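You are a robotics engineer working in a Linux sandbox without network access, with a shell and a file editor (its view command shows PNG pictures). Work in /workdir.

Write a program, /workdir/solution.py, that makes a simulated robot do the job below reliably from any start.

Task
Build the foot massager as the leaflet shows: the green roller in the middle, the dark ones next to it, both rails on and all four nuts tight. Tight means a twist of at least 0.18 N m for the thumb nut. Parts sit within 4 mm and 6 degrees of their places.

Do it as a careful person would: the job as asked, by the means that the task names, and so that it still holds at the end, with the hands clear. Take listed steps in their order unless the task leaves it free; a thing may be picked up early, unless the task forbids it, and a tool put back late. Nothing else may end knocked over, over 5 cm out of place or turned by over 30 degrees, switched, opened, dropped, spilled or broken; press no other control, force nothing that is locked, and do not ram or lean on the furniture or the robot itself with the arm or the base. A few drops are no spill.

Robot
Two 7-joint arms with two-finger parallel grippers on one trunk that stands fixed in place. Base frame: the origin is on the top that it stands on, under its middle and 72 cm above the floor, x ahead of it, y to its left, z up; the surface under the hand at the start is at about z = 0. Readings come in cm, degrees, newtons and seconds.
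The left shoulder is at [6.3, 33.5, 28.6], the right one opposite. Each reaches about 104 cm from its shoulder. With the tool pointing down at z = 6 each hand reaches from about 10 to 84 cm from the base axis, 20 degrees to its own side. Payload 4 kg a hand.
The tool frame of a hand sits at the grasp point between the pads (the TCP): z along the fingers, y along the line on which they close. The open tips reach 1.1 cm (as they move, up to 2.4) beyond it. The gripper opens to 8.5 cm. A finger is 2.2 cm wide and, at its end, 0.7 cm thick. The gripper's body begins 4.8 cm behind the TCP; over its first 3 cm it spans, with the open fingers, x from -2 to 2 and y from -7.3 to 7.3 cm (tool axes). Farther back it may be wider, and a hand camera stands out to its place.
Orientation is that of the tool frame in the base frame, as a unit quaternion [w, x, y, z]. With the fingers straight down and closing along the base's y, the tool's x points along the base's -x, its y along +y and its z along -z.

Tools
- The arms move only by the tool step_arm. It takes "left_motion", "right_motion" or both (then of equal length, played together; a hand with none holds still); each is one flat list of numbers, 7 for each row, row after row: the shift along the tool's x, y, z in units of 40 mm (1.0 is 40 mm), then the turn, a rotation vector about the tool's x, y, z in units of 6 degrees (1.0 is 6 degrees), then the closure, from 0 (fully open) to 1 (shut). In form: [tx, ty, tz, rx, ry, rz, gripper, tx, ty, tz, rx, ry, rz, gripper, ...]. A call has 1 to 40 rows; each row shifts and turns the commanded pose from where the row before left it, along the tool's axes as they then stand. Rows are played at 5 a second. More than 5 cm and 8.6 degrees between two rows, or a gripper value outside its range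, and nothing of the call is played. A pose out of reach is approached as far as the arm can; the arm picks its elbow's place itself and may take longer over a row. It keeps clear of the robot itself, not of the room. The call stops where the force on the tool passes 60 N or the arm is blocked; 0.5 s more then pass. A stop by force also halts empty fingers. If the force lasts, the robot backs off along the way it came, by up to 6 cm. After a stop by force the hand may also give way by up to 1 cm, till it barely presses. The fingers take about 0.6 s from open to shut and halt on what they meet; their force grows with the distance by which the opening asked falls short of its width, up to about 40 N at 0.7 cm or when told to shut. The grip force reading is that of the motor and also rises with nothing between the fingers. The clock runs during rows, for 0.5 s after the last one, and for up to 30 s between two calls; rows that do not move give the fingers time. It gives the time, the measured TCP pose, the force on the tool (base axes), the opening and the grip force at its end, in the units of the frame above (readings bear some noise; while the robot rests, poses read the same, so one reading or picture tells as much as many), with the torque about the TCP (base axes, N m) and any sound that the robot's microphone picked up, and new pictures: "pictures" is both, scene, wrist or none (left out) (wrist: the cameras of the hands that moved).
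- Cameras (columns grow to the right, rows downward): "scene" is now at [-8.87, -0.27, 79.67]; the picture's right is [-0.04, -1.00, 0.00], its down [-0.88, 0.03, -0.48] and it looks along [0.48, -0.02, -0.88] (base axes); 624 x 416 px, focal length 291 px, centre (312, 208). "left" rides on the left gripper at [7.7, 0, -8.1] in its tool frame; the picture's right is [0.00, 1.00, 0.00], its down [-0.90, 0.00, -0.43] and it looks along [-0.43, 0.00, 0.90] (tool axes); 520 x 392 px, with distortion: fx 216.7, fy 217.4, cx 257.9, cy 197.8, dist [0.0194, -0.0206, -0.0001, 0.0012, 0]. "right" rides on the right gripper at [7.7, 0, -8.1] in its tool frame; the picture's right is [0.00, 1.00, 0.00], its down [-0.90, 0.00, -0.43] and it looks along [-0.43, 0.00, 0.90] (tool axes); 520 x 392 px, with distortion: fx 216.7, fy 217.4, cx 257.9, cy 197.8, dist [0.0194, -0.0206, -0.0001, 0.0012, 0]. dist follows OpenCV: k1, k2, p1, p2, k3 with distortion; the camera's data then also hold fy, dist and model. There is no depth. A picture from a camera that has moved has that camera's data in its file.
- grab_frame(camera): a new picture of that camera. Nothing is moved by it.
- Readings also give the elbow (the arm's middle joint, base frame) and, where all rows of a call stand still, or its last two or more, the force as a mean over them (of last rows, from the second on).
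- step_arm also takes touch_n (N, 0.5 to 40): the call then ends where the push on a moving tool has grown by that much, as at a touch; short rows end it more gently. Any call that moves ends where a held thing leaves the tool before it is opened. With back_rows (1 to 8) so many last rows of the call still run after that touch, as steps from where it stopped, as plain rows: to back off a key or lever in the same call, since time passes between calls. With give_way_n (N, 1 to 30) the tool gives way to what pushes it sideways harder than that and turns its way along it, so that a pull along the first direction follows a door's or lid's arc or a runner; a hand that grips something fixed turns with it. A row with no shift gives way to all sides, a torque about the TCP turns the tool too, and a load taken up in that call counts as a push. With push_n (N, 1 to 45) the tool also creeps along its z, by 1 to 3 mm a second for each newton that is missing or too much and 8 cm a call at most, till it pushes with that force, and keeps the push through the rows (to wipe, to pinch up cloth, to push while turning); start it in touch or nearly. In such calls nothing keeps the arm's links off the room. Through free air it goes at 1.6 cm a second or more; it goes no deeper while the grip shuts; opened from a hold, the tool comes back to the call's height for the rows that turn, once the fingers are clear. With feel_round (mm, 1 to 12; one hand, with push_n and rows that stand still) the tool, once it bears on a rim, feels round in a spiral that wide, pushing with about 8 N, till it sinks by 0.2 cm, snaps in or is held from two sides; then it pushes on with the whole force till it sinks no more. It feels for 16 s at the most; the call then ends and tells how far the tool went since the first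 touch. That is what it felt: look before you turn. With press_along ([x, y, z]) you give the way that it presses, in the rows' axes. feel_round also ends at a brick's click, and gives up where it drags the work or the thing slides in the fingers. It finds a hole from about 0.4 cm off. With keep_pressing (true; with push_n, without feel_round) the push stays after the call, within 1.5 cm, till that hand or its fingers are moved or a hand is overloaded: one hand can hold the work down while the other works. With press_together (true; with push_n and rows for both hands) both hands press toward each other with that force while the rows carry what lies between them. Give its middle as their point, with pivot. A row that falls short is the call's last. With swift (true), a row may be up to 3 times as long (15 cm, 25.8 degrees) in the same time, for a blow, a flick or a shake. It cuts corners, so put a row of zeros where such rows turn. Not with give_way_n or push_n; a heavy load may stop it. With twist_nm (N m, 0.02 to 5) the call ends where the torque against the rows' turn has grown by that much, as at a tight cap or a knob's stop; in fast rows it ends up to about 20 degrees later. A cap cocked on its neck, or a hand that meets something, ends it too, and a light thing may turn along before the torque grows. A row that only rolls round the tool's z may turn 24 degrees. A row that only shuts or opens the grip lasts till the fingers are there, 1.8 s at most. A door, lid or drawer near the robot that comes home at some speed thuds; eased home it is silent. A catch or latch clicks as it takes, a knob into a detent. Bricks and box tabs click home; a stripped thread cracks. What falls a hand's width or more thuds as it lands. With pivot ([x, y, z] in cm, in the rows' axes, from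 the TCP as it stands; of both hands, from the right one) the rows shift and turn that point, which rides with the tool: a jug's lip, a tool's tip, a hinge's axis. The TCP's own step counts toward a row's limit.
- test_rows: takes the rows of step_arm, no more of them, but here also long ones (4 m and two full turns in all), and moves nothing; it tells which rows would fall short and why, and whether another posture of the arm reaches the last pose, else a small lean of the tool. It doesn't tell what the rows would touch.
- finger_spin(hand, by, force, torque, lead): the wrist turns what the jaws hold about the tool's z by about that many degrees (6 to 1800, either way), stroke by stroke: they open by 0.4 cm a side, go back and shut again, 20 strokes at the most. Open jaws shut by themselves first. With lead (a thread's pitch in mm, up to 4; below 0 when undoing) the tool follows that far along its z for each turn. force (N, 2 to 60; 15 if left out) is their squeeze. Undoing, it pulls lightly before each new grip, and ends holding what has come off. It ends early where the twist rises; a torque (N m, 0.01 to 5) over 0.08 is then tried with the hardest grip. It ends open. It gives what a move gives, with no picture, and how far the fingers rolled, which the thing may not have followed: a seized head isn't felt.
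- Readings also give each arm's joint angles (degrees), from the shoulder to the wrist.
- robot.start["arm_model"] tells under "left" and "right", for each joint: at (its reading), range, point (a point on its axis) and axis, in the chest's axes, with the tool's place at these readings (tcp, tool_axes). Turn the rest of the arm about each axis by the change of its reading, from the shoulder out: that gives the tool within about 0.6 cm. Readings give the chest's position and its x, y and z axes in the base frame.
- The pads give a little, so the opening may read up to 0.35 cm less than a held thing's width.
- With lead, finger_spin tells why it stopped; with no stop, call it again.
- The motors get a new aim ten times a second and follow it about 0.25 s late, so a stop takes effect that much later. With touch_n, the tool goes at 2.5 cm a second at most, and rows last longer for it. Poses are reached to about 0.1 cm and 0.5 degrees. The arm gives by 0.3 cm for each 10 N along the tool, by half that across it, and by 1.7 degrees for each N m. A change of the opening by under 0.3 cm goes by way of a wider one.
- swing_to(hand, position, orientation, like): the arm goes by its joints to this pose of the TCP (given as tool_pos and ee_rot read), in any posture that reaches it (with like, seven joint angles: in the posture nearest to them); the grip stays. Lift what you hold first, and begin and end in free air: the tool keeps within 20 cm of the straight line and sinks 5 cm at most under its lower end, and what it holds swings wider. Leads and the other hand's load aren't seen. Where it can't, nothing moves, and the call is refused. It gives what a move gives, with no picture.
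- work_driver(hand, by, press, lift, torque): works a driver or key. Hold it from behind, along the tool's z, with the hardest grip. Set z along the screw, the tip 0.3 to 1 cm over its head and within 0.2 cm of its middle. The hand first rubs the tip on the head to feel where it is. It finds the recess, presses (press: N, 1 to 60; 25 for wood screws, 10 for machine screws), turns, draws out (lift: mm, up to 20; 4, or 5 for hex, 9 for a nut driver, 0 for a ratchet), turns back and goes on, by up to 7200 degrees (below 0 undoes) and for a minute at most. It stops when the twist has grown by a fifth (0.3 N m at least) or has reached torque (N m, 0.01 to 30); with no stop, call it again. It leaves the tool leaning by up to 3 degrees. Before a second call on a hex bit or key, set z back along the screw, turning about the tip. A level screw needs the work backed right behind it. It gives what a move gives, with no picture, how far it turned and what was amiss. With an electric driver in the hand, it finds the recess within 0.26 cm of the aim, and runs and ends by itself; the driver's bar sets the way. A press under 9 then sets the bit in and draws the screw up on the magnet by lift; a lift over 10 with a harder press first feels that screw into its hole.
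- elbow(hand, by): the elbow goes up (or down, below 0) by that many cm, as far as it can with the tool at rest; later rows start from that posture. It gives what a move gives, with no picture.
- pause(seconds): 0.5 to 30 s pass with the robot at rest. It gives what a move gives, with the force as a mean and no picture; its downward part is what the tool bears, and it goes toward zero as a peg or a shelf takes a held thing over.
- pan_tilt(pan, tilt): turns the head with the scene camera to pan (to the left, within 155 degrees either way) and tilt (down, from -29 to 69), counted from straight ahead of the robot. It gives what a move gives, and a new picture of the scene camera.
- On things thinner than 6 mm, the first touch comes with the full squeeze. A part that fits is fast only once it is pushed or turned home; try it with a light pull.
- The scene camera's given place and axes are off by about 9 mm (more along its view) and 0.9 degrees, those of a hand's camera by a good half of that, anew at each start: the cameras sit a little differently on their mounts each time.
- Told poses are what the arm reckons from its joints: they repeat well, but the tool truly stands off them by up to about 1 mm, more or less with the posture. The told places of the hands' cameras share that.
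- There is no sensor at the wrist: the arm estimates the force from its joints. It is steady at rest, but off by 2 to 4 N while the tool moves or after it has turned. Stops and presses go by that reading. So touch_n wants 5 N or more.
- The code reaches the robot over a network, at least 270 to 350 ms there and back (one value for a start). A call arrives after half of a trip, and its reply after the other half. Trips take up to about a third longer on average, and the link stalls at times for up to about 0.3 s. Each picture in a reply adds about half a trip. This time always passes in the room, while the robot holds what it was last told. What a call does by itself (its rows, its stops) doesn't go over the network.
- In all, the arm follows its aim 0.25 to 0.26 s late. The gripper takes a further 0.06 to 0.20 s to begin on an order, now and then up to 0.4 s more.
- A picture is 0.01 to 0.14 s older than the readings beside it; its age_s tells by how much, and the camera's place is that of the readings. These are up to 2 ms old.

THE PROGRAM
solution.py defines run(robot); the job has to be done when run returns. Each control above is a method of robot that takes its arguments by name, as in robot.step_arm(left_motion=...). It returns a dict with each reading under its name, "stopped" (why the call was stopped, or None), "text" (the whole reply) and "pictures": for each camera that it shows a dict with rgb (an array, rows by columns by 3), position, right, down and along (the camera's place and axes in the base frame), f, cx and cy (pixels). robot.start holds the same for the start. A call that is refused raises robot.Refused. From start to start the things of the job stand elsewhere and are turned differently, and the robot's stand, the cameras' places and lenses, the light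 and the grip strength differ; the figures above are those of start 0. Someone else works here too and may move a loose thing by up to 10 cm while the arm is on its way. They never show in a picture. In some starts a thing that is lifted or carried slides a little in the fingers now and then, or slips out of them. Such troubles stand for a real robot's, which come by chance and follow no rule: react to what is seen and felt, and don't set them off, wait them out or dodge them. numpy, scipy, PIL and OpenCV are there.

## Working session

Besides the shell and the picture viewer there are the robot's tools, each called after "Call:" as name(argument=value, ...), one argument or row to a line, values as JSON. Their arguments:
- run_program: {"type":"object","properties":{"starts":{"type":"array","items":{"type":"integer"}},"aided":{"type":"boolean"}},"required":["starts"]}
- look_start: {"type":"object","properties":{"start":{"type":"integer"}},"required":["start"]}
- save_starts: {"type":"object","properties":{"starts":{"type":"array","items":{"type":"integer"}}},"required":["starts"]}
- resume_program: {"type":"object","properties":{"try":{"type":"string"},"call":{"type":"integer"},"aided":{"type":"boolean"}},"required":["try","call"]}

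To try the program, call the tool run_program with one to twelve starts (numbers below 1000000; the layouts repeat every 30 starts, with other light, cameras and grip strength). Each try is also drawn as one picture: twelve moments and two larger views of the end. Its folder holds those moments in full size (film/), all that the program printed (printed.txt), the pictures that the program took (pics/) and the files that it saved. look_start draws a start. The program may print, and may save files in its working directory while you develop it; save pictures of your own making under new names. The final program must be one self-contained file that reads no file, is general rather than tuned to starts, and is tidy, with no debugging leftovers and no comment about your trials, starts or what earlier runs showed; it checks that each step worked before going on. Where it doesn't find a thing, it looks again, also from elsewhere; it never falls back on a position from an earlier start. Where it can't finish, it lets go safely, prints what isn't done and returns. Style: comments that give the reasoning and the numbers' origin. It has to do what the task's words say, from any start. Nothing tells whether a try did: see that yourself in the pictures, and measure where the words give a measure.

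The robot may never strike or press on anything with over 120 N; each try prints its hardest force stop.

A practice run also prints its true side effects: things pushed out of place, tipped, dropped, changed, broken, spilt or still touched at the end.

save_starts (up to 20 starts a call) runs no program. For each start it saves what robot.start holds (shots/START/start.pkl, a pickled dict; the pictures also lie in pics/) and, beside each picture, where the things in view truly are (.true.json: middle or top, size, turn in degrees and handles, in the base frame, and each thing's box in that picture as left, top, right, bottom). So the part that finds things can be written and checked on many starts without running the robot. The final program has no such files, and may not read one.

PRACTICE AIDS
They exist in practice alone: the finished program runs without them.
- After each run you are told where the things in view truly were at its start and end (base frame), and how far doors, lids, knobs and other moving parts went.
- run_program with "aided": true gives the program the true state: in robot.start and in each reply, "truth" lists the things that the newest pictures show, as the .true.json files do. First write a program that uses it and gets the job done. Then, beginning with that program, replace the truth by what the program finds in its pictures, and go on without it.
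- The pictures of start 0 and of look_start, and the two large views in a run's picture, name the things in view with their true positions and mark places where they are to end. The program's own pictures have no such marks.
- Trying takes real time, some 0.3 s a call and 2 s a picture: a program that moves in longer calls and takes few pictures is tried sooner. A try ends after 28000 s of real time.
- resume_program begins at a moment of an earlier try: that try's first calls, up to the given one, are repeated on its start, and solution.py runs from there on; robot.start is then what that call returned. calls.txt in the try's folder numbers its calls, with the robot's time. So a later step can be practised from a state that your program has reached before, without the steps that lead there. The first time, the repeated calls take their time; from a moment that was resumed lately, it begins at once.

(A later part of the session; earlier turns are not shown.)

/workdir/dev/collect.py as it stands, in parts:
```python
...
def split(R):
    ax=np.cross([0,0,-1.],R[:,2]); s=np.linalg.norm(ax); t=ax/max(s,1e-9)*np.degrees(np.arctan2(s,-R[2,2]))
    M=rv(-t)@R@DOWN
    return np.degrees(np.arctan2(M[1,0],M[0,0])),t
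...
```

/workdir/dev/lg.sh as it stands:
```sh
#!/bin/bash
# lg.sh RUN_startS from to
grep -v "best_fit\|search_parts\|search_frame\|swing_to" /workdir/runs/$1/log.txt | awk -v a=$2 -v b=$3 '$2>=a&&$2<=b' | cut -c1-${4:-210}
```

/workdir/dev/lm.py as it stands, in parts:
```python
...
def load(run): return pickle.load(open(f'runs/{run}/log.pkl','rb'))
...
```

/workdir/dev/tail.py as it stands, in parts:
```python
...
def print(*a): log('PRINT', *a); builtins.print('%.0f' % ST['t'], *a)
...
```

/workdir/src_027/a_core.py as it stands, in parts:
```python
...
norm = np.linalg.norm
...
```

```bash
cd /workdir && cat > dev/fk.py <<'E'
import sys,re,pickle,numpy as np
from scipy.spatial.transform import Rotation as R
M=pickle.load(open('/workdir/shots/0/start.pkl','rb'))['arm_model']
def fk(h,j,full=False):
    m=M[h]; T=np.eye(4); out=[]
    for p,a,q0,q in zip(m['point'],m['axis'],m['at'],j):
        out.append(T[:3,:3]@p+T[:3,3]); A=np.eye(4); A[:3,:3]=R.from_rotvec(np.array(a)/np.linalg.norm(a)*np.radians(q-q0)).as_matrix(); A[:3,3]=p-A[:3,:3]@p; T=T@A
    out.append(T[:3,:3]@m['tcp']+T[:3,3]); P=np.array(out)+[0,0,28.57]
    if full:
        G=np.eye(4); G[:3,:3]=R.from_matrix(T[:3,:3]@np.array(m['tool_axes']).T).as_matrix(); G[:3,3]=P[-1]; return P,G
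    return P
def calls(run):
    for l in open(f'/workdir/runs/{run}/joints.txt'):
        for pos,js,rest in re.findall(r'\((\[[^\]]*\]), (\[(?:-?[\d.]+, ){6}-?[\d.]+\]), ([^)]*)\)',l):
            pos,js=eval(pos),eval(js); h=min(M,key=lambda h:np.linalg.norm(fk(h,js)[-1]-pos))
            yield int(l.split()[0]),l.split()[1],h,pos,js,eval(rest),l.rsplit(')',1)[-1].strip() if l.strip().endswith('None') else 'STOP'
if __name__=='__main__':
    np.set_printoptions(precision=1,suppress=True)
    for n,name,h,pos,js,rest,st in calls(sys.argv[1]):
        if int(sys.argv[2])<=n<=int(sys.argv[3]):
            P=fk(h,js); print(n,name[:5],h[0],'tcp',np.array(pos),'wrist',P[5],'elbow',P[3],js,rest,st)
E
python dev/fk.py 028_start123 244 256; grep leant runs/028_start123/log.txt | cut -c1-500; echo; python dev/fk.py 028_start121 169 173; python dev/fk.py 028_start181 175 175; echo; python dev/fk.py 028_start139 272 286;  dev/lg.sh 028_start139 900 1090 230 | grep -v "best_fit\|search_"
```

```text
244 step_ r tcp [41.3 -9.  18.8] wrist [40.5 -8.7 49.7] elbow [ 26.2 -31.9  65.5] [5.2, 29.3, -43.6, 100.5, 25.1, 59.1, 1.9] (6.52, [-1.7, 1.0, -0.9]) None
245 step_ r tcp [35.5 -3.4 15.3] wrist [34.6 -3.  46.1] elbow [ 26.7 -27.1  64.7] [17.8, 31.3, -41.2, 105.0, 27.5, 53.3, -11.7] (4.04, [-1.6, -1.4, 0.5]) None
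246 step_ r tcp [32.6 -0.1 14.3] wrist [19.8 11.8 39.9] elbow [ 26.8 -12.4  58.8] [46.2, 44.7, -43.2, 98.4, 55.0, 82.5, 23.6] (4.04, [-0.9, 0.8, 0.4]) None
247 step_ r tcp [29.6 -4.2 12.7] wrist [ 5.6 -7.4 31.9] elbow [15.5 -8.9 61.7] [69.9, 38.4, -28.3, 141.4, 92.5, 68.5, -175.2] (3.32, [-2.6, -0.7, 1.4]) None
248 step_ r tcp [34.5  2.5 13.3] wrist [29.9 24.3 34.7] elbow [31.1 -4.7 46.9] [49.5, 64.8, -43.3, 63.5, 50.7, 112.0, 11.0] (4.04, [-1.7, -0.5, -0.9]) None
249 step_ r tcp [35.1  1.9 12.6] wrist [32.7 23.7 34.6] elbow [ 7.4  6.7 42.4] [89.3, 70.0, 63.4, 64.5, -20.2, 98.4, 69.3] (4.04, [-2.4, 0.0, 0.3]) None
250 step_ r tcp [35.1  1.9 12.7] wrist [32.8 23.7 34.5] elbow [ 7.5  6.7 42.4] [89.1, 70.0, 63.2, 64.3, -20.1, 98.6, 69.3] (5.04, [-2.3, -1.3, -0.6]) None
251 step_ r tcp [35.1  1.9 12.7] wrist [32.8 23.7 34.5] elbow [ 7.5  6.7 42.4] [89.1, 70.0, 63.2, 64.3, -20.1, 98.6, 69.3] (5.04, [-2.4, -1.0, -0.5]) None
252 step_ r tcp [35.1  1.9 12.7] wrist [32.8 23.7 34.5] elbow [ 7.5  6.7 42.4] [89.1, 70.0, 63.2, 64.3, -20.1, 98.6, 69.3] (5.04, [-2.0, -0.9, -1.0]) None
253 swing r tcp [ 44.1 -14.7  14.6] wrist [52.7  2.1 39.1] elbow [24.4 -3.2 51.9] [59.5, 55.7, 46.9, 74.5, -11.7, 91.2, 51.3] (5.04, [-0.6, -0.2, -0.8]) STOP
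254 step_ l tcp [41.9 28.9 30. ] wrist [41.9 28.8 60.9] elbow [12.5 35.3 70.1] [-14.4, 9.8, -24.7, 98.1, 4.4, 73.1, -11.4] (5.08, [1.3, 0.6, -2.3]) None
254 step_ r tcp [ 41.9 -29.2  30.1] wrist [ 41.8 -29.2  61. ] elbow [ 12.4 -21.2  68.5] [66.2, 17.7, 78.9, 100.5, -17.7, 76.5, 16.2] (5.04, [-2.0, -0.8, 0.3]) None
255 step_ l tcp [36.5 14.1 30. ] wrist [36.5 14.  60.9] elbow [13.3 33.1 70. ] [4.1, 10.4, -32.8, 98.3, 6.0, 73.2, -38.4] (5.08, [0.9, 0.2, 0.2]) None
255 step_ r tcp [ 36.5 -14.4  29.9] wrist [ 36.4 -14.3  60.9] elbow [  6.1 -18.4  68. ] [94.1, 19.4, 83.4, 101.2, -19.4, 77.1, -6.7] (5.04, [-0.5, -0.7, -0.8]) None
256 step_ l tcp [29.3 22.8 30. ] wrist [39.8 22.9 59.1] elbow [12.8 34.6 70.1] [-7.8, 9.9, -28.5, 101.9, -2.4, 88.1, -20.5] (5.08, [-1.0, -1.0, -2.0]) None
256 step_ r tcp [ 29.3 -23.1  30. ] wrist [ 39.9 -23.2  59. ] elbow [ 10.1 -20.3  68.5] [76.8, 17.6, 78.7, 104.4, -15.9, 92.8, 6.4] (5.04, [-0.8, -1.8, -0.3]) None
 253  857.4   CALL swing_to {'hand': 'right', 'position': [42.00831958986452, -46.49676544637541, 28.0], 'orientation': [6.030208312509489e-17, 0.9848077530122081, -0.17364817766693036, -1.0632884247878858e-17], 'like': [-20.0, 10.0, 0.0, 103.0, 0.0, 67.0, 0.0]} stopped (right hand): the arm was blocked (forearm on something outside); the commanded pose is now the measured one {'the right forearm leant on something, up to 23 N': '', 'stops so far': 1, 'stopped (right hand)': 'the arm was blocked
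 254  861.3    CALL step_arm {'pictures': 'wrist'} None {'the right forearm leant on something, up to 7 N': '', 'stops so far': 1} [41.86, 28.85, 29.99] [-14.4, 9.8, -24.7, 98.1, 4.4, 73.1, -11.4] 5.08

169 step_ l tcp [ 19.6 -16.7   3.2] wrist [ 20.  -14.2  34. ] elbow [16.7  5.3 58.4] [69.9, 44.9, -5.5, 96.4, 3.6, 34.7, 14.3] (4.08, [0.0, -0.7, -1.2]) None
170 step_ l tcp [ 19.6 -16.7   3.2] wrist [ 19.9 -14.3  34. ] elbow [16.7  5.3 58.4] [69.9, 44.9, -5.6, 96.4, 3.6, 34.7, 14.3] (2.39, [-0.5, -0.8, -1.3]) None
171 step_ l tcp [ 19.6 -16.7   5.8] wrist [ 20.  -14.2  36.6] elbow [16.3  6.7 59.8] [69.6, 42.2, -6.0, 95.7, 3.4, 38.0, 14.3] (2.39, [0.4, -0.5, -2.1]) None
172 step_ l tcp [19.   3.7 23.4] wrist [-4.   2.9 44.1] elbow [ 6.2 19.8 68.5] [91.5, 18.6, -20.7, 124.2, 51.9, 73.8, 33.9] (2.39, [1.9, -1.5, 0.1]) None
173 step_ l tcp [19.   3.7 26.4] wrist [-4.   2.9 47.1] elbow [ 6.5 22.5 69.3] [90.4, 14.8, -21.4, 121.6, 49.7, 77.1, 39.5] (2.39, [2.2, -1.2, -1.1]) None
175 step_ l tcp [18.9  3.6 23.9] wrist [-4.1  3.1 44.6] elbow [11.4 18.  67.5] [72.9, 22.8, -45.5, 123.5, 55.8, 82.3, 28.2] (2.4, [-2.6, -2.0, 0.6]) None

272 step_ l tcp [39.4 21.   9.8] wrist [39.6 21.1 40.8] elbow [43.1 51.9 35.1] [-25.1, 81.9, -105.4, 118.9, -105.1, -99.2, 173.8] (4.09, [-1.3, 0.0, 1.9]) None
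273 step_ l tcp [41.5 23.3  9.7] wrist [50.  31.1 38.5] elbow [37.8 59.9 35. ] [-38.5, 82.1, -97.5, 104.4, -120.2, -87.7, 113.4] (4.09, [-0.9, -0.9, 2.6]) None
274 step_ l tcp [39.2 15.5  8.2] wrist [39.  -5.  31.4] elbow [41.1 21.2 48.6] [19.8, 62.3, -52.8, 93.4, -123.8, -97.2, -2.8] (4.09, [-2.3, -0.6, 2.2]) None
275 step_ l tcp [37.9 24.1  9.7] wrist [31.1 34.3 38.1] elbow [28.9 65.3 42.9] [-52.8, 71.0, -96.8, 138.8, -94.9, -60.2, 89.0] (4.09, [-1.3, -2.5, 0.8]) None
276 step_ l tcp [39.2 17.2  6.3] wrist [39.  -3.2 29.5] elbow [41.8 22.2 47.9] [18.0, 63.4, -52.1, 96.6, -121.8, -94.3, -4.1] (4.09, [-1.1, -0.8, 0.8]) None
277 step_ l tcp [39.2 19.8  3.2] wrist [39.  -0.5 26.6] elbow [42.8 23.4 46.7] [15.8, 65.2, -49.8, 100.6, -118.7, -90.1, -5.9] (4.09, [-1.0, -0.6, 2.3]) None
278 step_ l tcp [39.2 19.8  3.2] wrist [39.  -0.5 26.6] elbow [42.8 23.4 46.7] [15.8, 65.2, -49.8, 100.6, -118.7, -90.1, -5.9] (2.41, [-1.0, -0.4, 2.6]) None
279 step_ l tcp [39.2 19.8  5.8] wrist [39.1 -0.4 29.1] elbow [42.1 24.3 48.3] [14.8, 62.7, -51.8, 100.7, -120.4, -92.2, -4.7] (2.41, [-1.2, -1.1, -0.4]) None
280 step_ l tcp [38.9  3.2 10.9] wrist [18.6  2.  34.3] elbow [28.2 16.7 60.4] [37.8, 41.4, -42.1, 126.4, -88.9, -64.4, 174.8] (2.41, [-1.2, -1.5, -0.3]) None
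281 step_ l tcp [38.9  3.2 11.6] wrist [18.6  2.2 35. ] elbow [30.  18.  59.7] [33.6, 42.9, -48.5, 126.4, -88.6, -68.7, 175.5] (2.41, [-1.6, -0.4, -0.9]) None
282 step_ l tcp [38.9  3.2 12.5] wrist [18.4  2.5 35.8] elbow [31.3 19.  59.2] [30.5, 44.0, -53.9, 126.5, -88.3, -72.6, 175.3] (2.41, [-2.0, -0.3, -0.8]) None
283 step_ l tcp [38.8  3.2  8.4] wrist [18.4  2.5 31.6] elbow [33.2 16.  55.9] [33.4, 50.2, -49.9, 127.8, -82.3, -73.7, 168.4] (2.41, [0.0, 1.0, 2.2]) STOP
284 step_ l tcp [38.8  3.2  8.4] wrist [18.5  2.4 31.6] elbow [33.2 16.  55.9] [33.4, 50.2, -49.8, 127.7, -82.3, -73.7, 168.4] (4.45, [0.4, 0.8, 0.9]) None
285 step_ l tcp [38.9  3.2  8.4] wrist [18.5  2.4 31.6] elbow [33.2 16.  55.9] [33.4, 50.2, -49.8, 127.7, -82.3, -73.7, 168.4] (5.43, [0.3, 0.6, 1.1]) None
286 step_ l tcp [35.6  3.1 12.2] wrist [15.1  2.4 35.5] elbow [30.1 16.8 59. ] [35.5, 44.3, -54.6, 128.5, -90.9, -75.0, 170.1] (5.43, [0.6, -1.1, 0.2]) None
 274  916.9   fit_loose [nut [v98 v99 v100 v101]] -> <39.48 21.14 1.35 h-99.8 s57.2> TRUE [39.3, 21.2, 1.7] y177.0 t90
 274  916.9   plan [ nut [[-1 1]] [left]] -> 8.3 left <39.31 21.96 3.67 f1.0 l23> grip[ 1.9  0.   1.6  0.  42.  -0. ] w4.0 gap0.33 
 275  947.6   fit_loose [nut [v98 v99 v100 v101 v102]] -> <39.33 21.21 1.69 h-0.4 s89.3> TRUE [39.3, 21.2, 1.7] y177.0 t90
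 275  947.6   plan [ nut [[-1 1]] [left]] -> 9.0 left <39.32 19.82 3.27 f89.6 l41> grip[ 1.6  0.   1.4  0.  48.  -0. ] w4.0 gap0.64 
 277  984.1   feel [ left] -> 0.00 <39.32 19.82 3.27 f89.6 l41> at <39.22 19.83 3.22 f89.5 l41>
 278  985.5   set_fingers [ left 0] -> None 2.41
 279  987.2   > skirt_frame [ left [-1 1]] real 1346 cpu 361
 279  987.2   > gauge_nut [ left [-1 1]] real 1346 cpu 361
 280  995.6    CALL step_arm {'pictures': 'wrist'} None {'left hand out of reach, approached as far as the arm can': 'row 31 (row 31: joint 7 at its end (1 is at the shoulder); short by 0.4 cm and 4.0 degrees)'} [38.86, 3.18, 10.9
 280  995.6  PRINT Trying again: the left arm stopped: out of reach.
 280  995.6  > clear_up [] real 1360 cpu 361
 280  995.6   > put_down [ left] real 1360 cpu 361
 281  996.9    CALL step_arm {'pictures': 'none'} None {'left hand out of reach, approached as far as the arm can': 'row 1 (row 1: joint 7 at its end (1 is at the shoulder); short by 0.7 cm and 1.0 degrees)'} [38.86, 3.2, 11.59] [
 281  996.9   PRINT While clearing up: the left arm stopped: out of reach.
 281  996.9   > put_down [ left] real 1361 cpu 361
 282  997.9    CALL step_arm {'pictures': 'none'} None {'left hand out of reach, approached as far as the arm can': 'row 1 (row 1: joint 7 at its end (1 is at the shoulder); short by 0.6 cm and 1.0 degrees)'} [38.87, 3.19, 12.48] 
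 282  997.9   PRINT While clearing up: the left arm stopped: out of reach.
 282  997.9   > lower [ left] real 1362 cpu 361
 283 1001.0    feel [ left] -> 8.41 <38.87 3.19 0.00 f-141.0 l41> at <38.84 3.20 8.41 f-141.0 l41>
 284 1002.2    set_fingers [ left 4.41] -> None 4.45
 285 1003.4   set_fingers [ left 5.45] -> None 5.43
 286 1005.3  STATE
 286 1005.3  > straighten [ left] real 1371 cpu 361
 287 1008.4   CALL step_arm {'pictures': 'none'} None {'left hand out of reach, approached as far as the arm can': 'row 2 (row 2: joint 6, 7 at its end (1 is at the shoulder); short by 2.7 cm and 0.0 degrees)'} [35.48, 3.18, 17.23
 288 1019.4  > mount_nut [] real 1382 cpu 362
 288 1019.4   > survey [ nut] real 1382 cpu 362
 290 1031.0   plan [ nut [[-1 1]] [left right]] -> 19.8 right <39.66 5.18 6.96 f45.0 l2> grip[0.  0.  2.1 0.  0.  0. ] w4.0 gap-0.25 
 293 1058.8   fit_loose [nut [v108 v109]] -> <39.54 4.83 4.41 h-137.9 s57.7> TRUE [39.7, 5.0, 4.8] y-20.0 t59
 293 1058.8   plan [ nut [[-1 1]] [right]] -> 24.1 right <38.41 5.68 5.96 f107.5 l42> grip[ -0.7   0.    2.   -0.  -18.   -0. ] w4.0 gap-0.25 
 294 1088.0   fit_loose [nut [v108 v109 v110]] -> <39.78 5.03 4.99 h-130.9 s62.8> TRUE [39.7, 5.0, 4.8] y-20.0 t59
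 294 1088.0   plan [ nut [[-1 1]] [right]] -> 24.7 right <38.59 5.70 6.60 f126.8 l40> grip[ -0.9   0.    1.9  -0.  -24.   -0. ] w4.0 gap-0.25 
 294 1088.0   > drag [ nut <39.78 5.03 4.99 h-130.9 s62.8> 24.7 right <38.59 5.70 6.60 f126.8 l40> grip[ -0.9   0.    1.9  -0.  -24.   -0. ] w4.0 gap-0.25] real 1524 cpu 442
 294 1088.0  PRINT Trying again: there is no room for the fingers round the nut.
 294 1088.0  > clear_up [] real 1524 cpu 442
```

```bash
cd /workdir && dev/lg.sh 028_start197 600 1300 230 | grep "plan\|PRINT\|fit_loose\|feel\|FELL\|free_spot" | cut -c1-190 | head -90; dev/lg.sh 028_start121 470 520 200 | grep "plan\|fit_loose"
```

```text
 191  607.2   feel [ left] -> 0.00 <35.10 27.60 3.00 f-93.2 l54> at <35.10 27.58 2.96 f-93.1 l54>
 194  616.8    FELL <20.63 16.15 11.31 f-1.1 l29> TRUE [24.9, 14.9, 0.9] y-139.0 t180
 194  616.8  PRINT Trying again: the nut slipped out of the fingers.
 198  632.6   plan [ nut [[-1 -1] [-1 1] [1 -1] [1 1]] [left right]] -> 5.0 right <25.60 15.77 3.34 f90.2 l13> grip[ 0.4  0.   2.1 -0.  12.   0. ] w4.0 gap0.74 
 198  632.6   plan [ nut [[-1 -1] [-1 1] [1 -1] [1 1]] [left right]] -> 5.6 left <21.72 30.87 3.30 f-14.9 l23> grip[ 0.9  0.   1.9 -0.  24.   0. ] w4.0 gap0.55 
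 198  632.6   plan [ nut [[-1 -1] [-1 1] [1 -1] [1 1]] [left right]] -> 4.4 left <23.72 -28.33 3.41 f-15.0 l0> grip[0.  0.  2.1 0.  0.  0. ] w4.0 gap0.90 
 198  632.6   plan [ nut [[-1 -1] [-1 1] [1 -1] [1 1]] [left right]] -> 7.4 right <21.20 -36.99 3.38 f44.7 l32> grip[ 1.2  0.   2.1  0.  30.  -0. ] w4.0 gap0.48 
 201  656.6   fit_loose [nut [v77 v78]] -> <24.95 14.90 0.94 f0.0 l0> TRUE [24.9, 14.9, 0.9] y-139.0 t180
 201  656.6   plan [ nut [[-1 -1] [-1 1] [1 -1] [1 1]] [right]] -> 41.9 right <24.10 14.05 2.18 f45.0 l54> grip[  1.2   0.   -1.2   0.  126.   -0. ] w4.0 gap-0.25 
 202  665.6   fit_loose [nut [v77 v78 v79]] -> <24.96 14.96 1.02 f0.0 l0> TRUE [24.9, 14.9, 0.9] y-139.0 t180
 202  665.6   plan [ nut [[-1 -1] [-1 1] [1 -1] [1 1]] [right]] -> 41.9 right <24.11 14.11 2.26 f45.0 l54> grip[  1.2   0.   -1.2   0.  126.   -0. ] w4.0 gap-0.25 
 203  671.5   fit_loose [nut [v77 v78 v79 v80]] -> <24.97 14.98 1.01 f-0.0 l4> TRUE [24.9, 14.9, 0.9] y-139.0 t180
 203  671.5   plan [ nut [[-1 -1] [-1 1] [1 -1] [1 1]] [right]] -> 33.4 right <24.92 15.60 2.76 f89.5 l32> grip[  -0.7    0.    -1.7    0.  -144.     0. ] w4.0 gap-0.06 
 204  682.8  PRINT Trying again: the right arm stopped: out of reach.
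 210  711.4   plan [ nut [[-1 -1] [-1 1] [1 -1] [1 1]] [left right]] -> 3.6 left <27.09 40.33 3.51 f30.0 l6> grip[ 0.2  0.   2.1 -0.   6.  -0. ] w4.0 gap0.64 
 210  711.4   plan [ nut [[-1 -1] [-1 1] [1 -1] [1 1]] [left right]] -> 3.0 left <25.50 15.40 3.72 f-105.0 l1> grip[0.  0.  2.4 0.  0.  0. ] w4.0 gap0.50 
 210  711.4   plan [ nut [[-1 -1] [-1 1] [1 -1] [1 1]] [left right]] -> 4.4 left <23.74 -28.37 3.43 f-15.0 l0> grip[0.  0.  2.1 0.  0.  0. ] w4.0 gap0.92 
 210  711.4   plan [ nut [[-1 -1] [-1 1] [1 -1] [1 1]] [left right]] -> 8.0 left <20.58 -37.49 3.36 f-120.0 l14> grip[ -0.4   0.    2.1  -0.  -12.   -0. ] w4.0 gap0.67 
 213  731.0   fit_loose [nut [v86 v87]] -> <24.95 14.78 0.77 h0.9 s16.1> TRUE [24.9, 14.9, 0.9] y-139.0 t180
 213  731.0   plan [ nut [[-1 -1] [-1 1] [1 -1] [1 1]] [left]] -> 15.2 left <25.20 15.79 2.71 f40.8 l38> grip[ 0.7  0.   2.1  0.  30.  -0. ] w3.3 gap0.01 
 214  746.6   fit_loose [nut [v86 v87 v88]] -> <24.90 14.93 0.91 f0.0 l0> TRUE [24.9, 14.9, 0.9] y-139.0 t180
 214  746.6   plan [ nut [[-1 -1] [-1 1] [1 -1] [1 1]] [left]] -> 29.2 left <25.17 15.96 2.32 f-105.0 l48> grip[  1.1   0.   -1.4   0.  132.   -0. ] w4.0 gap0.03 
 215  769.1   fit_loose [nut [v86 v87 v88 v89]] -> <24.85 14.97 0.92 f-0.0 l5> TRUE [24.9, 14.9, 0.9] y-139.0 t180
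 215  769.1   plan [ nut [[-1 -1] [-1 1] [1 -1] [1 1]] [left]] -> 31.0 left <25.24 16.06 2.19 f-102.8 l52> grip[  1.2   0.   -1.2   0.  126.   -0. ] w3.3 gap-0.00 
 217  793.4   feel [ left] -> 0.35 <25.24 16.06 2.19 f-102.8 l52> at <25.33 16.29 2.44 f-103.4 l52>
 221  799.2    free_spot [ left] -> <35.00 21.89 1.80 h90.0 s90.0> 
 223  809.1    feel [ left 0.40] -> 0.00 <35.03 23.45 3.24 f89.8 l36> at <35.01 23.38 3.20 f89.6 l36>
 227  826.1   plan [ nut [[-1 -1] [-1 1] [1 -1] [1 1]] [left right]] -> 4.2 left <27.28 40.40 3.50 f30.0 l12> grip[ 0.4  0.   2.1 -0.  12.   0. ] w4.0 gap0.63 
 227  826.1   plan [ nut [[-1 -1] [-1 1] [1 -1] [1 1]] [left right]] -> 2.0 left <35.29 21.87 3.49 f-60.0 l0> grip[0.  0.  2.1 0.  0.  0. ] w4.0 gap0.63 
 227  826.1   plan [ nut [[-1 -1] [-1 1] [1 -1] [1 1]] [left right]] -> 4.4 left <23.74 -28.36 3.42 f-15.0 l0> grip[0.  0.  2.1 0.  0.  0. ] w4.0 gap0.90 
 227  826.1   plan [ nut [[-1 -1] [-1 1] [1 -1] [1 1]] [left right]] -> 8.0 left <20.57 -37.44 3.39 f-120.1 l14> grip[ -0.4   0.    2.1  -0.  -12.   -0. ] w4.0 gap0.67 
 230  842.1   fit_loose [nut [v94 v95]] -> <35.14 22.03 1.12 h-3.0 s90.0> TRUE [35.1, 22.0, 1.2] y-3.0 t90
 230  842.1   plan [ nut [[-1 -1] [-1 1] [1 -1] [1 1]] [left]] -> 17.1 left <35.12 21.59 3.18 f-93.0 l12> grip[ -2.1   0.    0.4   0.  -78.    0. ] w4.0 gap0.50 
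 231  852.4   fit_loose [nut [v94 v95 v96]] -> <35.13 22.01 1.19 h-2.7 s90.5> TRUE [35.1, 22.0, 1.2] y-3.0 t90
 231  852.4   plan [ nut [[-1 -1] [-1 1] [1 -1] [1 1]] [left]] -> 16.1 left <35.05 20.44 2.59 f87.3 l48> grip[ 1.4  0.   1.6  0.  42.  -0. ] w4.0 gap0.00 
 232  863.3   fit_loose [nut [v94 v95 v96 v97]] -> <35.13 22.02 1.18 h-2.4 s90.4> TRUE [35.1, 22.0, 1.2] y-3.0 t90
 232  863.3   plan [ nut [[-1 -1] [-1 1] [1 -1] [1 1]] [left]] -> 14.0 left <35.06 20.45 2.58 f87.6 l48> grip[ 1.4  0.   1.6  0.  42.  -0. ] w4.0 gap0.05 
 234  875.6    feel [ left 0.30] -> 0.66 <35.13 22.02 4.11 f87.6 l0> at <35.17 22.01 4.77 f87.4 l0>
 236  879.7   plan [ nut [[-1 -1] [-1 1] [1 -1] [1 1]] [left right]] -> 4.2 left <27.28 40.40 3.50 f30.0 l12> grip[ 0.4  0.   2.1 -0.  12.   0. ] w4.0 gap0.63 
 236  879.7   plan [ nut [[-1 -1] [-1 1] [1 -1] [1 1]] [left right]] -> 4.4 left <23.74 -28.36 3.42 f-15.0 l0> grip[0.  0.  2.1 0.  0.  0. ] w4.0 gap0.90 
 236  879.7   plan [ nut [[-1 -1] [-1 1] [1 -1] [1 1]] [left right]] -> 8.0 left <20.57 -37.44 3.39 f-120.1 l14> grip[ -0.4   0.    2.1  -0.  -12.   -0. ] w4.0 gap0.67 
 236  879.7   plan [ nut [[-1 -1] [-1 1] [1 -1] [1 1]] [left right]] -> 9.5 left <35.06 22.94 3.08 f87.6 l48> grip[ 1.9  0.   1.6  0.  42.  -0. ] w4.0 gap0.56 
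 238  894.7   fit_loose [nut [v98 v99]] -> <26.86 40.28 1.43 h-0.0 s0.0> TRUE [26.9, 40.3, 1.4] y-107.0 t0
 238  894.7   plan [ nut [[-1 -1] [-1 1] [1 -1] [1 1]] [left]] -> 3.5 left <27.07 40.34 3.52 f15.0 l6> grip[ 0.2  0.   2.1 -0.   6.  -0. ] w4.0 gap0.53 
 240  901.0   feel [ left] -> 0.00 <27.07 40.34 3.52 f15.0 l6> at <27.02 40.36 3.56 f15.2 l6>
 246  915.2    feel [ left 0.25] -> 0.76 <36.33 3.47 7.97 f0.4 l6> at <36.30 3.46 8.73 f0.3 l6>
 250  922.0   feel [ left 0.25] -> 0.52 <36.25 8.01 8.82 f0.3 l6> at <36.26 8.02 9.34 f0.2 l7>
 252  925.6   plan [ nut [[-1 -1] [1 -1] [1 1]] [left right]] -> 3.5 left <23.74 -28.36 3.42 f-15.0 l0> grip[0.  0.  2.1 0.  0.  0. ] w4.0 gap0.90 
 252  925.6   plan [ nut [[-1 -1] [1 -1] [1 1]] [left right]] -> 6.3 right <21.20 -36.97 3.40 f44.7 l31> grip[ 1.2  0.   2.1  0.  30.  -0. ] w4.0 gap0.49 
 252  925.6   plan [ nut [[-1 -1] [1 -1] [1 1]] [left right]] -> 8.5 left <35.06 22.94 3.08 f87.6 l48> grip[ 1.9  0.   1.6  0.  42.  -0. ] w4.0 gap0.56 
 255  940.0   fit_loose [nut [v102 v103]] -> <23.82 -28.35 1.42 h-0.0 s0.0> TRUE [23.8, -28.4, 1.4] y179.0 t0
 255  940.0   plan [ nut [[-1 -1] [1 -1] [1 1]] [left]] -> 3.5 left <23.82 -28.35 3.52 f-15.0 l0> grip[0.  0.  2.1 0.  0.  0. ] w4.0 gap0.85 
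 257  946.0   feel [ left] -> 0.00 <23.82 -28.35 3.52 f-15.0 l0> at <23.90 -28.34 3.50 f-15.1 l0>
 263  959.5    feel [ left 0.25] -> 0.83 <21.31 3.42 7.88 f-0.0 l0> at <21.32 3.41 8.71 f0.1 l0>
 267  966.3   feel [ left 0.25] -> 0.51 <21.32 7.97 8.78 f0.0 l0> at <21.31 7.97 9.29 f0.1 l0>
 269  969.3   plan [ nut [[1 -1] [1 1]] [left right]] -> 6.3 right <21.20 -36.97 3.40 f44.7 l31> grip[ 1.2  0.   2.1  0.  30.  -0. ] w4.0 gap0.49 
 269  969.3   plan [ nut [[1 -1] [1 1]] [left right]] -> 8.9 left <35.06 22.94 3.08 f87.6 l48> grip[ 1.9  0.   1.6  0.  42.  -0. ] w4.0 gap0.56 
 272  982.5   fit_loose [nut [v106 v107]] -> <20.40 -37.85 1.42 h-0.0 s0.0> TRUE [20.4, -37.8, 1.4] y-4.0 t0
 272  982.5   plan [ nut [[1 -1] [1 1]] [right]] -> 6.2 right <21.25 -37.00 3.50 f45.0 l30> grip[ 1.2  0.   2.1  0.  30.  -0. ] w4.0 gap0.56 
 274  988.3   feel [ right] -> 0.00 <21.25 -37.00 3.50 f45.0 l30> at <21.15 -36.99 3.53 f45.1 l30>
 279  999.7    feel [ right 0.25] -> 0.87 <22.15 -4.42 7.92 f0.3 l30> at <22.17 -4.38 8.79 f-0.0 l30>
 283 1006.5   feel [ right 0.25] -> 0.45 <22.41 -8.91 8.90 f0.3 l30> at <22.40 -8.91 9.35 f0.6 l30>
 285 1009.8   plan [ nut [[1 1]] [left right]] -> 9.0 left <35.06 22.94 3.08 f87.6 l48> grip[ 1.9  0.   1.6  0.  42.  -0. ] w4.0 gap0.56 
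 288 1023.3   fit_loose [nut [v110 v111]] -> <34.86 23.80 0.74 h-91.2 s85.2> TRUE [35.2, 23.4, 1.2] y-4.0 t90
 288 1023.3   plan [ nut [[1 1]] [left]] -> 17.0 left <34.82 23.80 2.84 f-1.2 l1> grip[ 2.1  0.   0.2 -0.  84.   0. ] w4.0 gap0.31 
 289 1034.9   fit_loose [nut [v110 v111 v112]] -> <35.20 23.41 1.22 h-4.2 s90.7> TRUE [35.2, 23.4, 1.2] y-4.0 t90
 289 1034.9   plan [ nut [[1 1]] [left]] -> 9.0 left <35.08 21.82 3.11 f85.8 l49> grip[ 1.9  0.   1.6  0.  42.  -0. ] w4.0 gap0.60 
 290 1049.8   fit_loose [nut [v110 v111 v112 v113]] -> <35.19 23.41 1.23 h-4.2 s90.8> TRUE [35.2, 23.4, 1.2] y-4.0 t90
 290 1049.8   plan [ nut [[1 1]] [left]] -> 9.0 left <35.07 21.82 3.12 f85.8 l49> grip[ 1.9  0.   1.6  0.  42.  -0. ] w4.0 gap0.61 
 292 1057.6   feel [ left] -> 4.63 <35.07 21.82 3.12 f85.8 l49> at <35.02 18.28 6.10 f85.2 l46>
 292 1057.6  PRINT Trying again: the fingers met something on their way to the nut.
 297 1072.4   plan [ nut [[1 1]] [left right]] -> 2.3 left <35.31 23.22 3.49 f-15.0 l0> grip[0.  0.  2.1 0.  0.  0. ] w4.0 gap0.98 
 299 1084.8   fit_loose [nut [v116 v117]] -> <35.24 23.40 1.17 h-4.4 s92.3> TRUE [35.2, 23.4, 1.2] y-4.0 t90
 299 1084.8   plan [ nut [[1 1]] [left]] -> 13.1 left <35.12 21.77 3.02 f85.6 l50> grip[ 1.9  0.   1.6  0.  42.  -0. ] w4.0 gap0.53 
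 300 1096.5   fit_loose [nut [v116 v117 v118]] -> <35.21 23.42 1.22 h-4.3 s91.8> TRUE [35.2, 23.4, 1.2] y-4.0 t90
 300 1096.5   plan [ nut [[1 1]] [left]] -> 13.1 left <35.09 21.80 3.08 f85.6 l50> grip[ 1.9  0.   1.6  0.  42.  -0. ] w4.0 gap0.58 
 302 1103.9   feel [ left] -> 4.73 <35.09 21.80 3.08 f85.6 l50> at <35.02 18.18 6.12 f85.0 l46>
 302 1103.9  PRINT Trying again: the fingers met something on their way to the nut.
 305 1111.7   plan [ nut [[1 1]] [left right]] -> 2.4 right <35.30 23.22 3.51 f60.0 l0> grip[0.  0.  2.1 0.  0.  0. ] w4.0 gap0.99 
 308 1127.5   fit_loose [nut [v121 v122]] -> <35.29 23.31 1.05 h1.3 s91.3> TRUE [35.2, 23.4, 1.2] y-4.0 t90
 308 1127.5   plan [ nut [[1 1]] [right]] -> 10.4 right <35.33 21.70 2.92 f91.3 l49> grip[ 1.9  0.   1.6  0.  42.  -0. ] w4.0 gap0.42 
 309 1136.7   fit_loose [nut [v121 v122 v123]] -> <35.23 23.33 1.22 h-4.2 s89.4> TRUE [35.2, 23.4, 1.2] y-4.0 t90
 309 1136.7   plan [ nut [[1 1]] [right]] -> 9.8 right <35.12 21.79 3.14 f85.8 l47> grip[ 1.9  0.   1.6  0.  42.  -0. ] w4.0 gap0.61 
 311 1144.1   feel [ right] -> 4.35 <35.12 21.79 3.14 f85.8 l47> at <34.85 18.73 6.23 f85.9 l47>
 311 1144.1  PRINT Trying again: the fingers met something on their way to the nut.
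 314 1152.0   plan [ nut [[1 1]] [left right]] -> 3.2 left <35.34 23.20 3.51 f-15.0 l0> grip[0.  0.  2.1 0.  0.  0. ] w4.0 gap1.00 
 316 1165.5   fit_loose [nut [v126 v127]] -> <35.21 23.44 1.25 h-4.4 s92.6> TRUE [35.2, 23.4, 1.2] y-4.0 t90
 316 1165.5   plan [ nut [[1 1]] [left]] -> 17.1 left <35.09 21.79 3.08 f85.6 l51> grip[ 1.9  0.   1.6  0.  42.  -0. ] w4.0 gap0.55 
 317 1177.9   fit_loose [nut [v126 v127 v128]] -> <35.19 23.44 1.20 h-4.7 s92.4> TRUE [35.2, 23.4, 1.2] y-4.0 t90
 317 1177.9   plan [ nut [[1 1]] [left]] -> 17.1 left <35.06 21.80 3.04 f85.3 l50> grip[ 1.9  0.   1.6  0.  42.  -0. ] w4.0 gap0.55 
 164  475.3   plan [ nut [[-1 -1] [-1 1] [1 -1] [1 1]] [left right]] -> 4.8 right <20.63 -35.67 3.26 f15.0 l25> grip[ 0.9  0.   1.9 -0.  24.   0. ] w4.0 gap0.51 
 164  475.3   plan [ nut [[-1 -1] [-1 1] [1 -1] [1 1]] [left right]] -> 2.4 right <21.06 23.08 3.61 f75.0 l1> grip[0.  0.  2.1 0.  0.  0. ] w4.0 gap0.79 
 164  475.3   plan [ nut [[-1 -1] [-1 1] [1 -1] [1 1]] [left right]] -> 4.7 left <21.70 30.84 3.30 f-15.1 l24> grip[ 0.9  0.   1.9 -0.  24.   0. ] w4.0 gap0.54 
 164  475.3   plan [ nut [[-1 -1] [-1 1] [1 -1] [1 1]] [left right]] -> 1.7 left <20.53 -16.89 3.09 f-90.0 l1> grip[0.  0.  2.1 0.  0.  0. ] w4.0 gap0.55 
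 167  494.4   fit_loose [nut [v57 v58]] -> <19.58 -16.83 1.16 h179.2 s52.7> TRUE [19.6, -16.8, 1.1] y124.0 t52
 167  494.4   plan [ nut [[-1 -1] [-1 1] [1 -1] [1 1]] [left]] -> 6.9 left <19.60 -16.66 3.26 f-90.8 l5> grip[ 1.6  0.   1.4  0.  48.  -0. ] w4.0 gap0.52 
```

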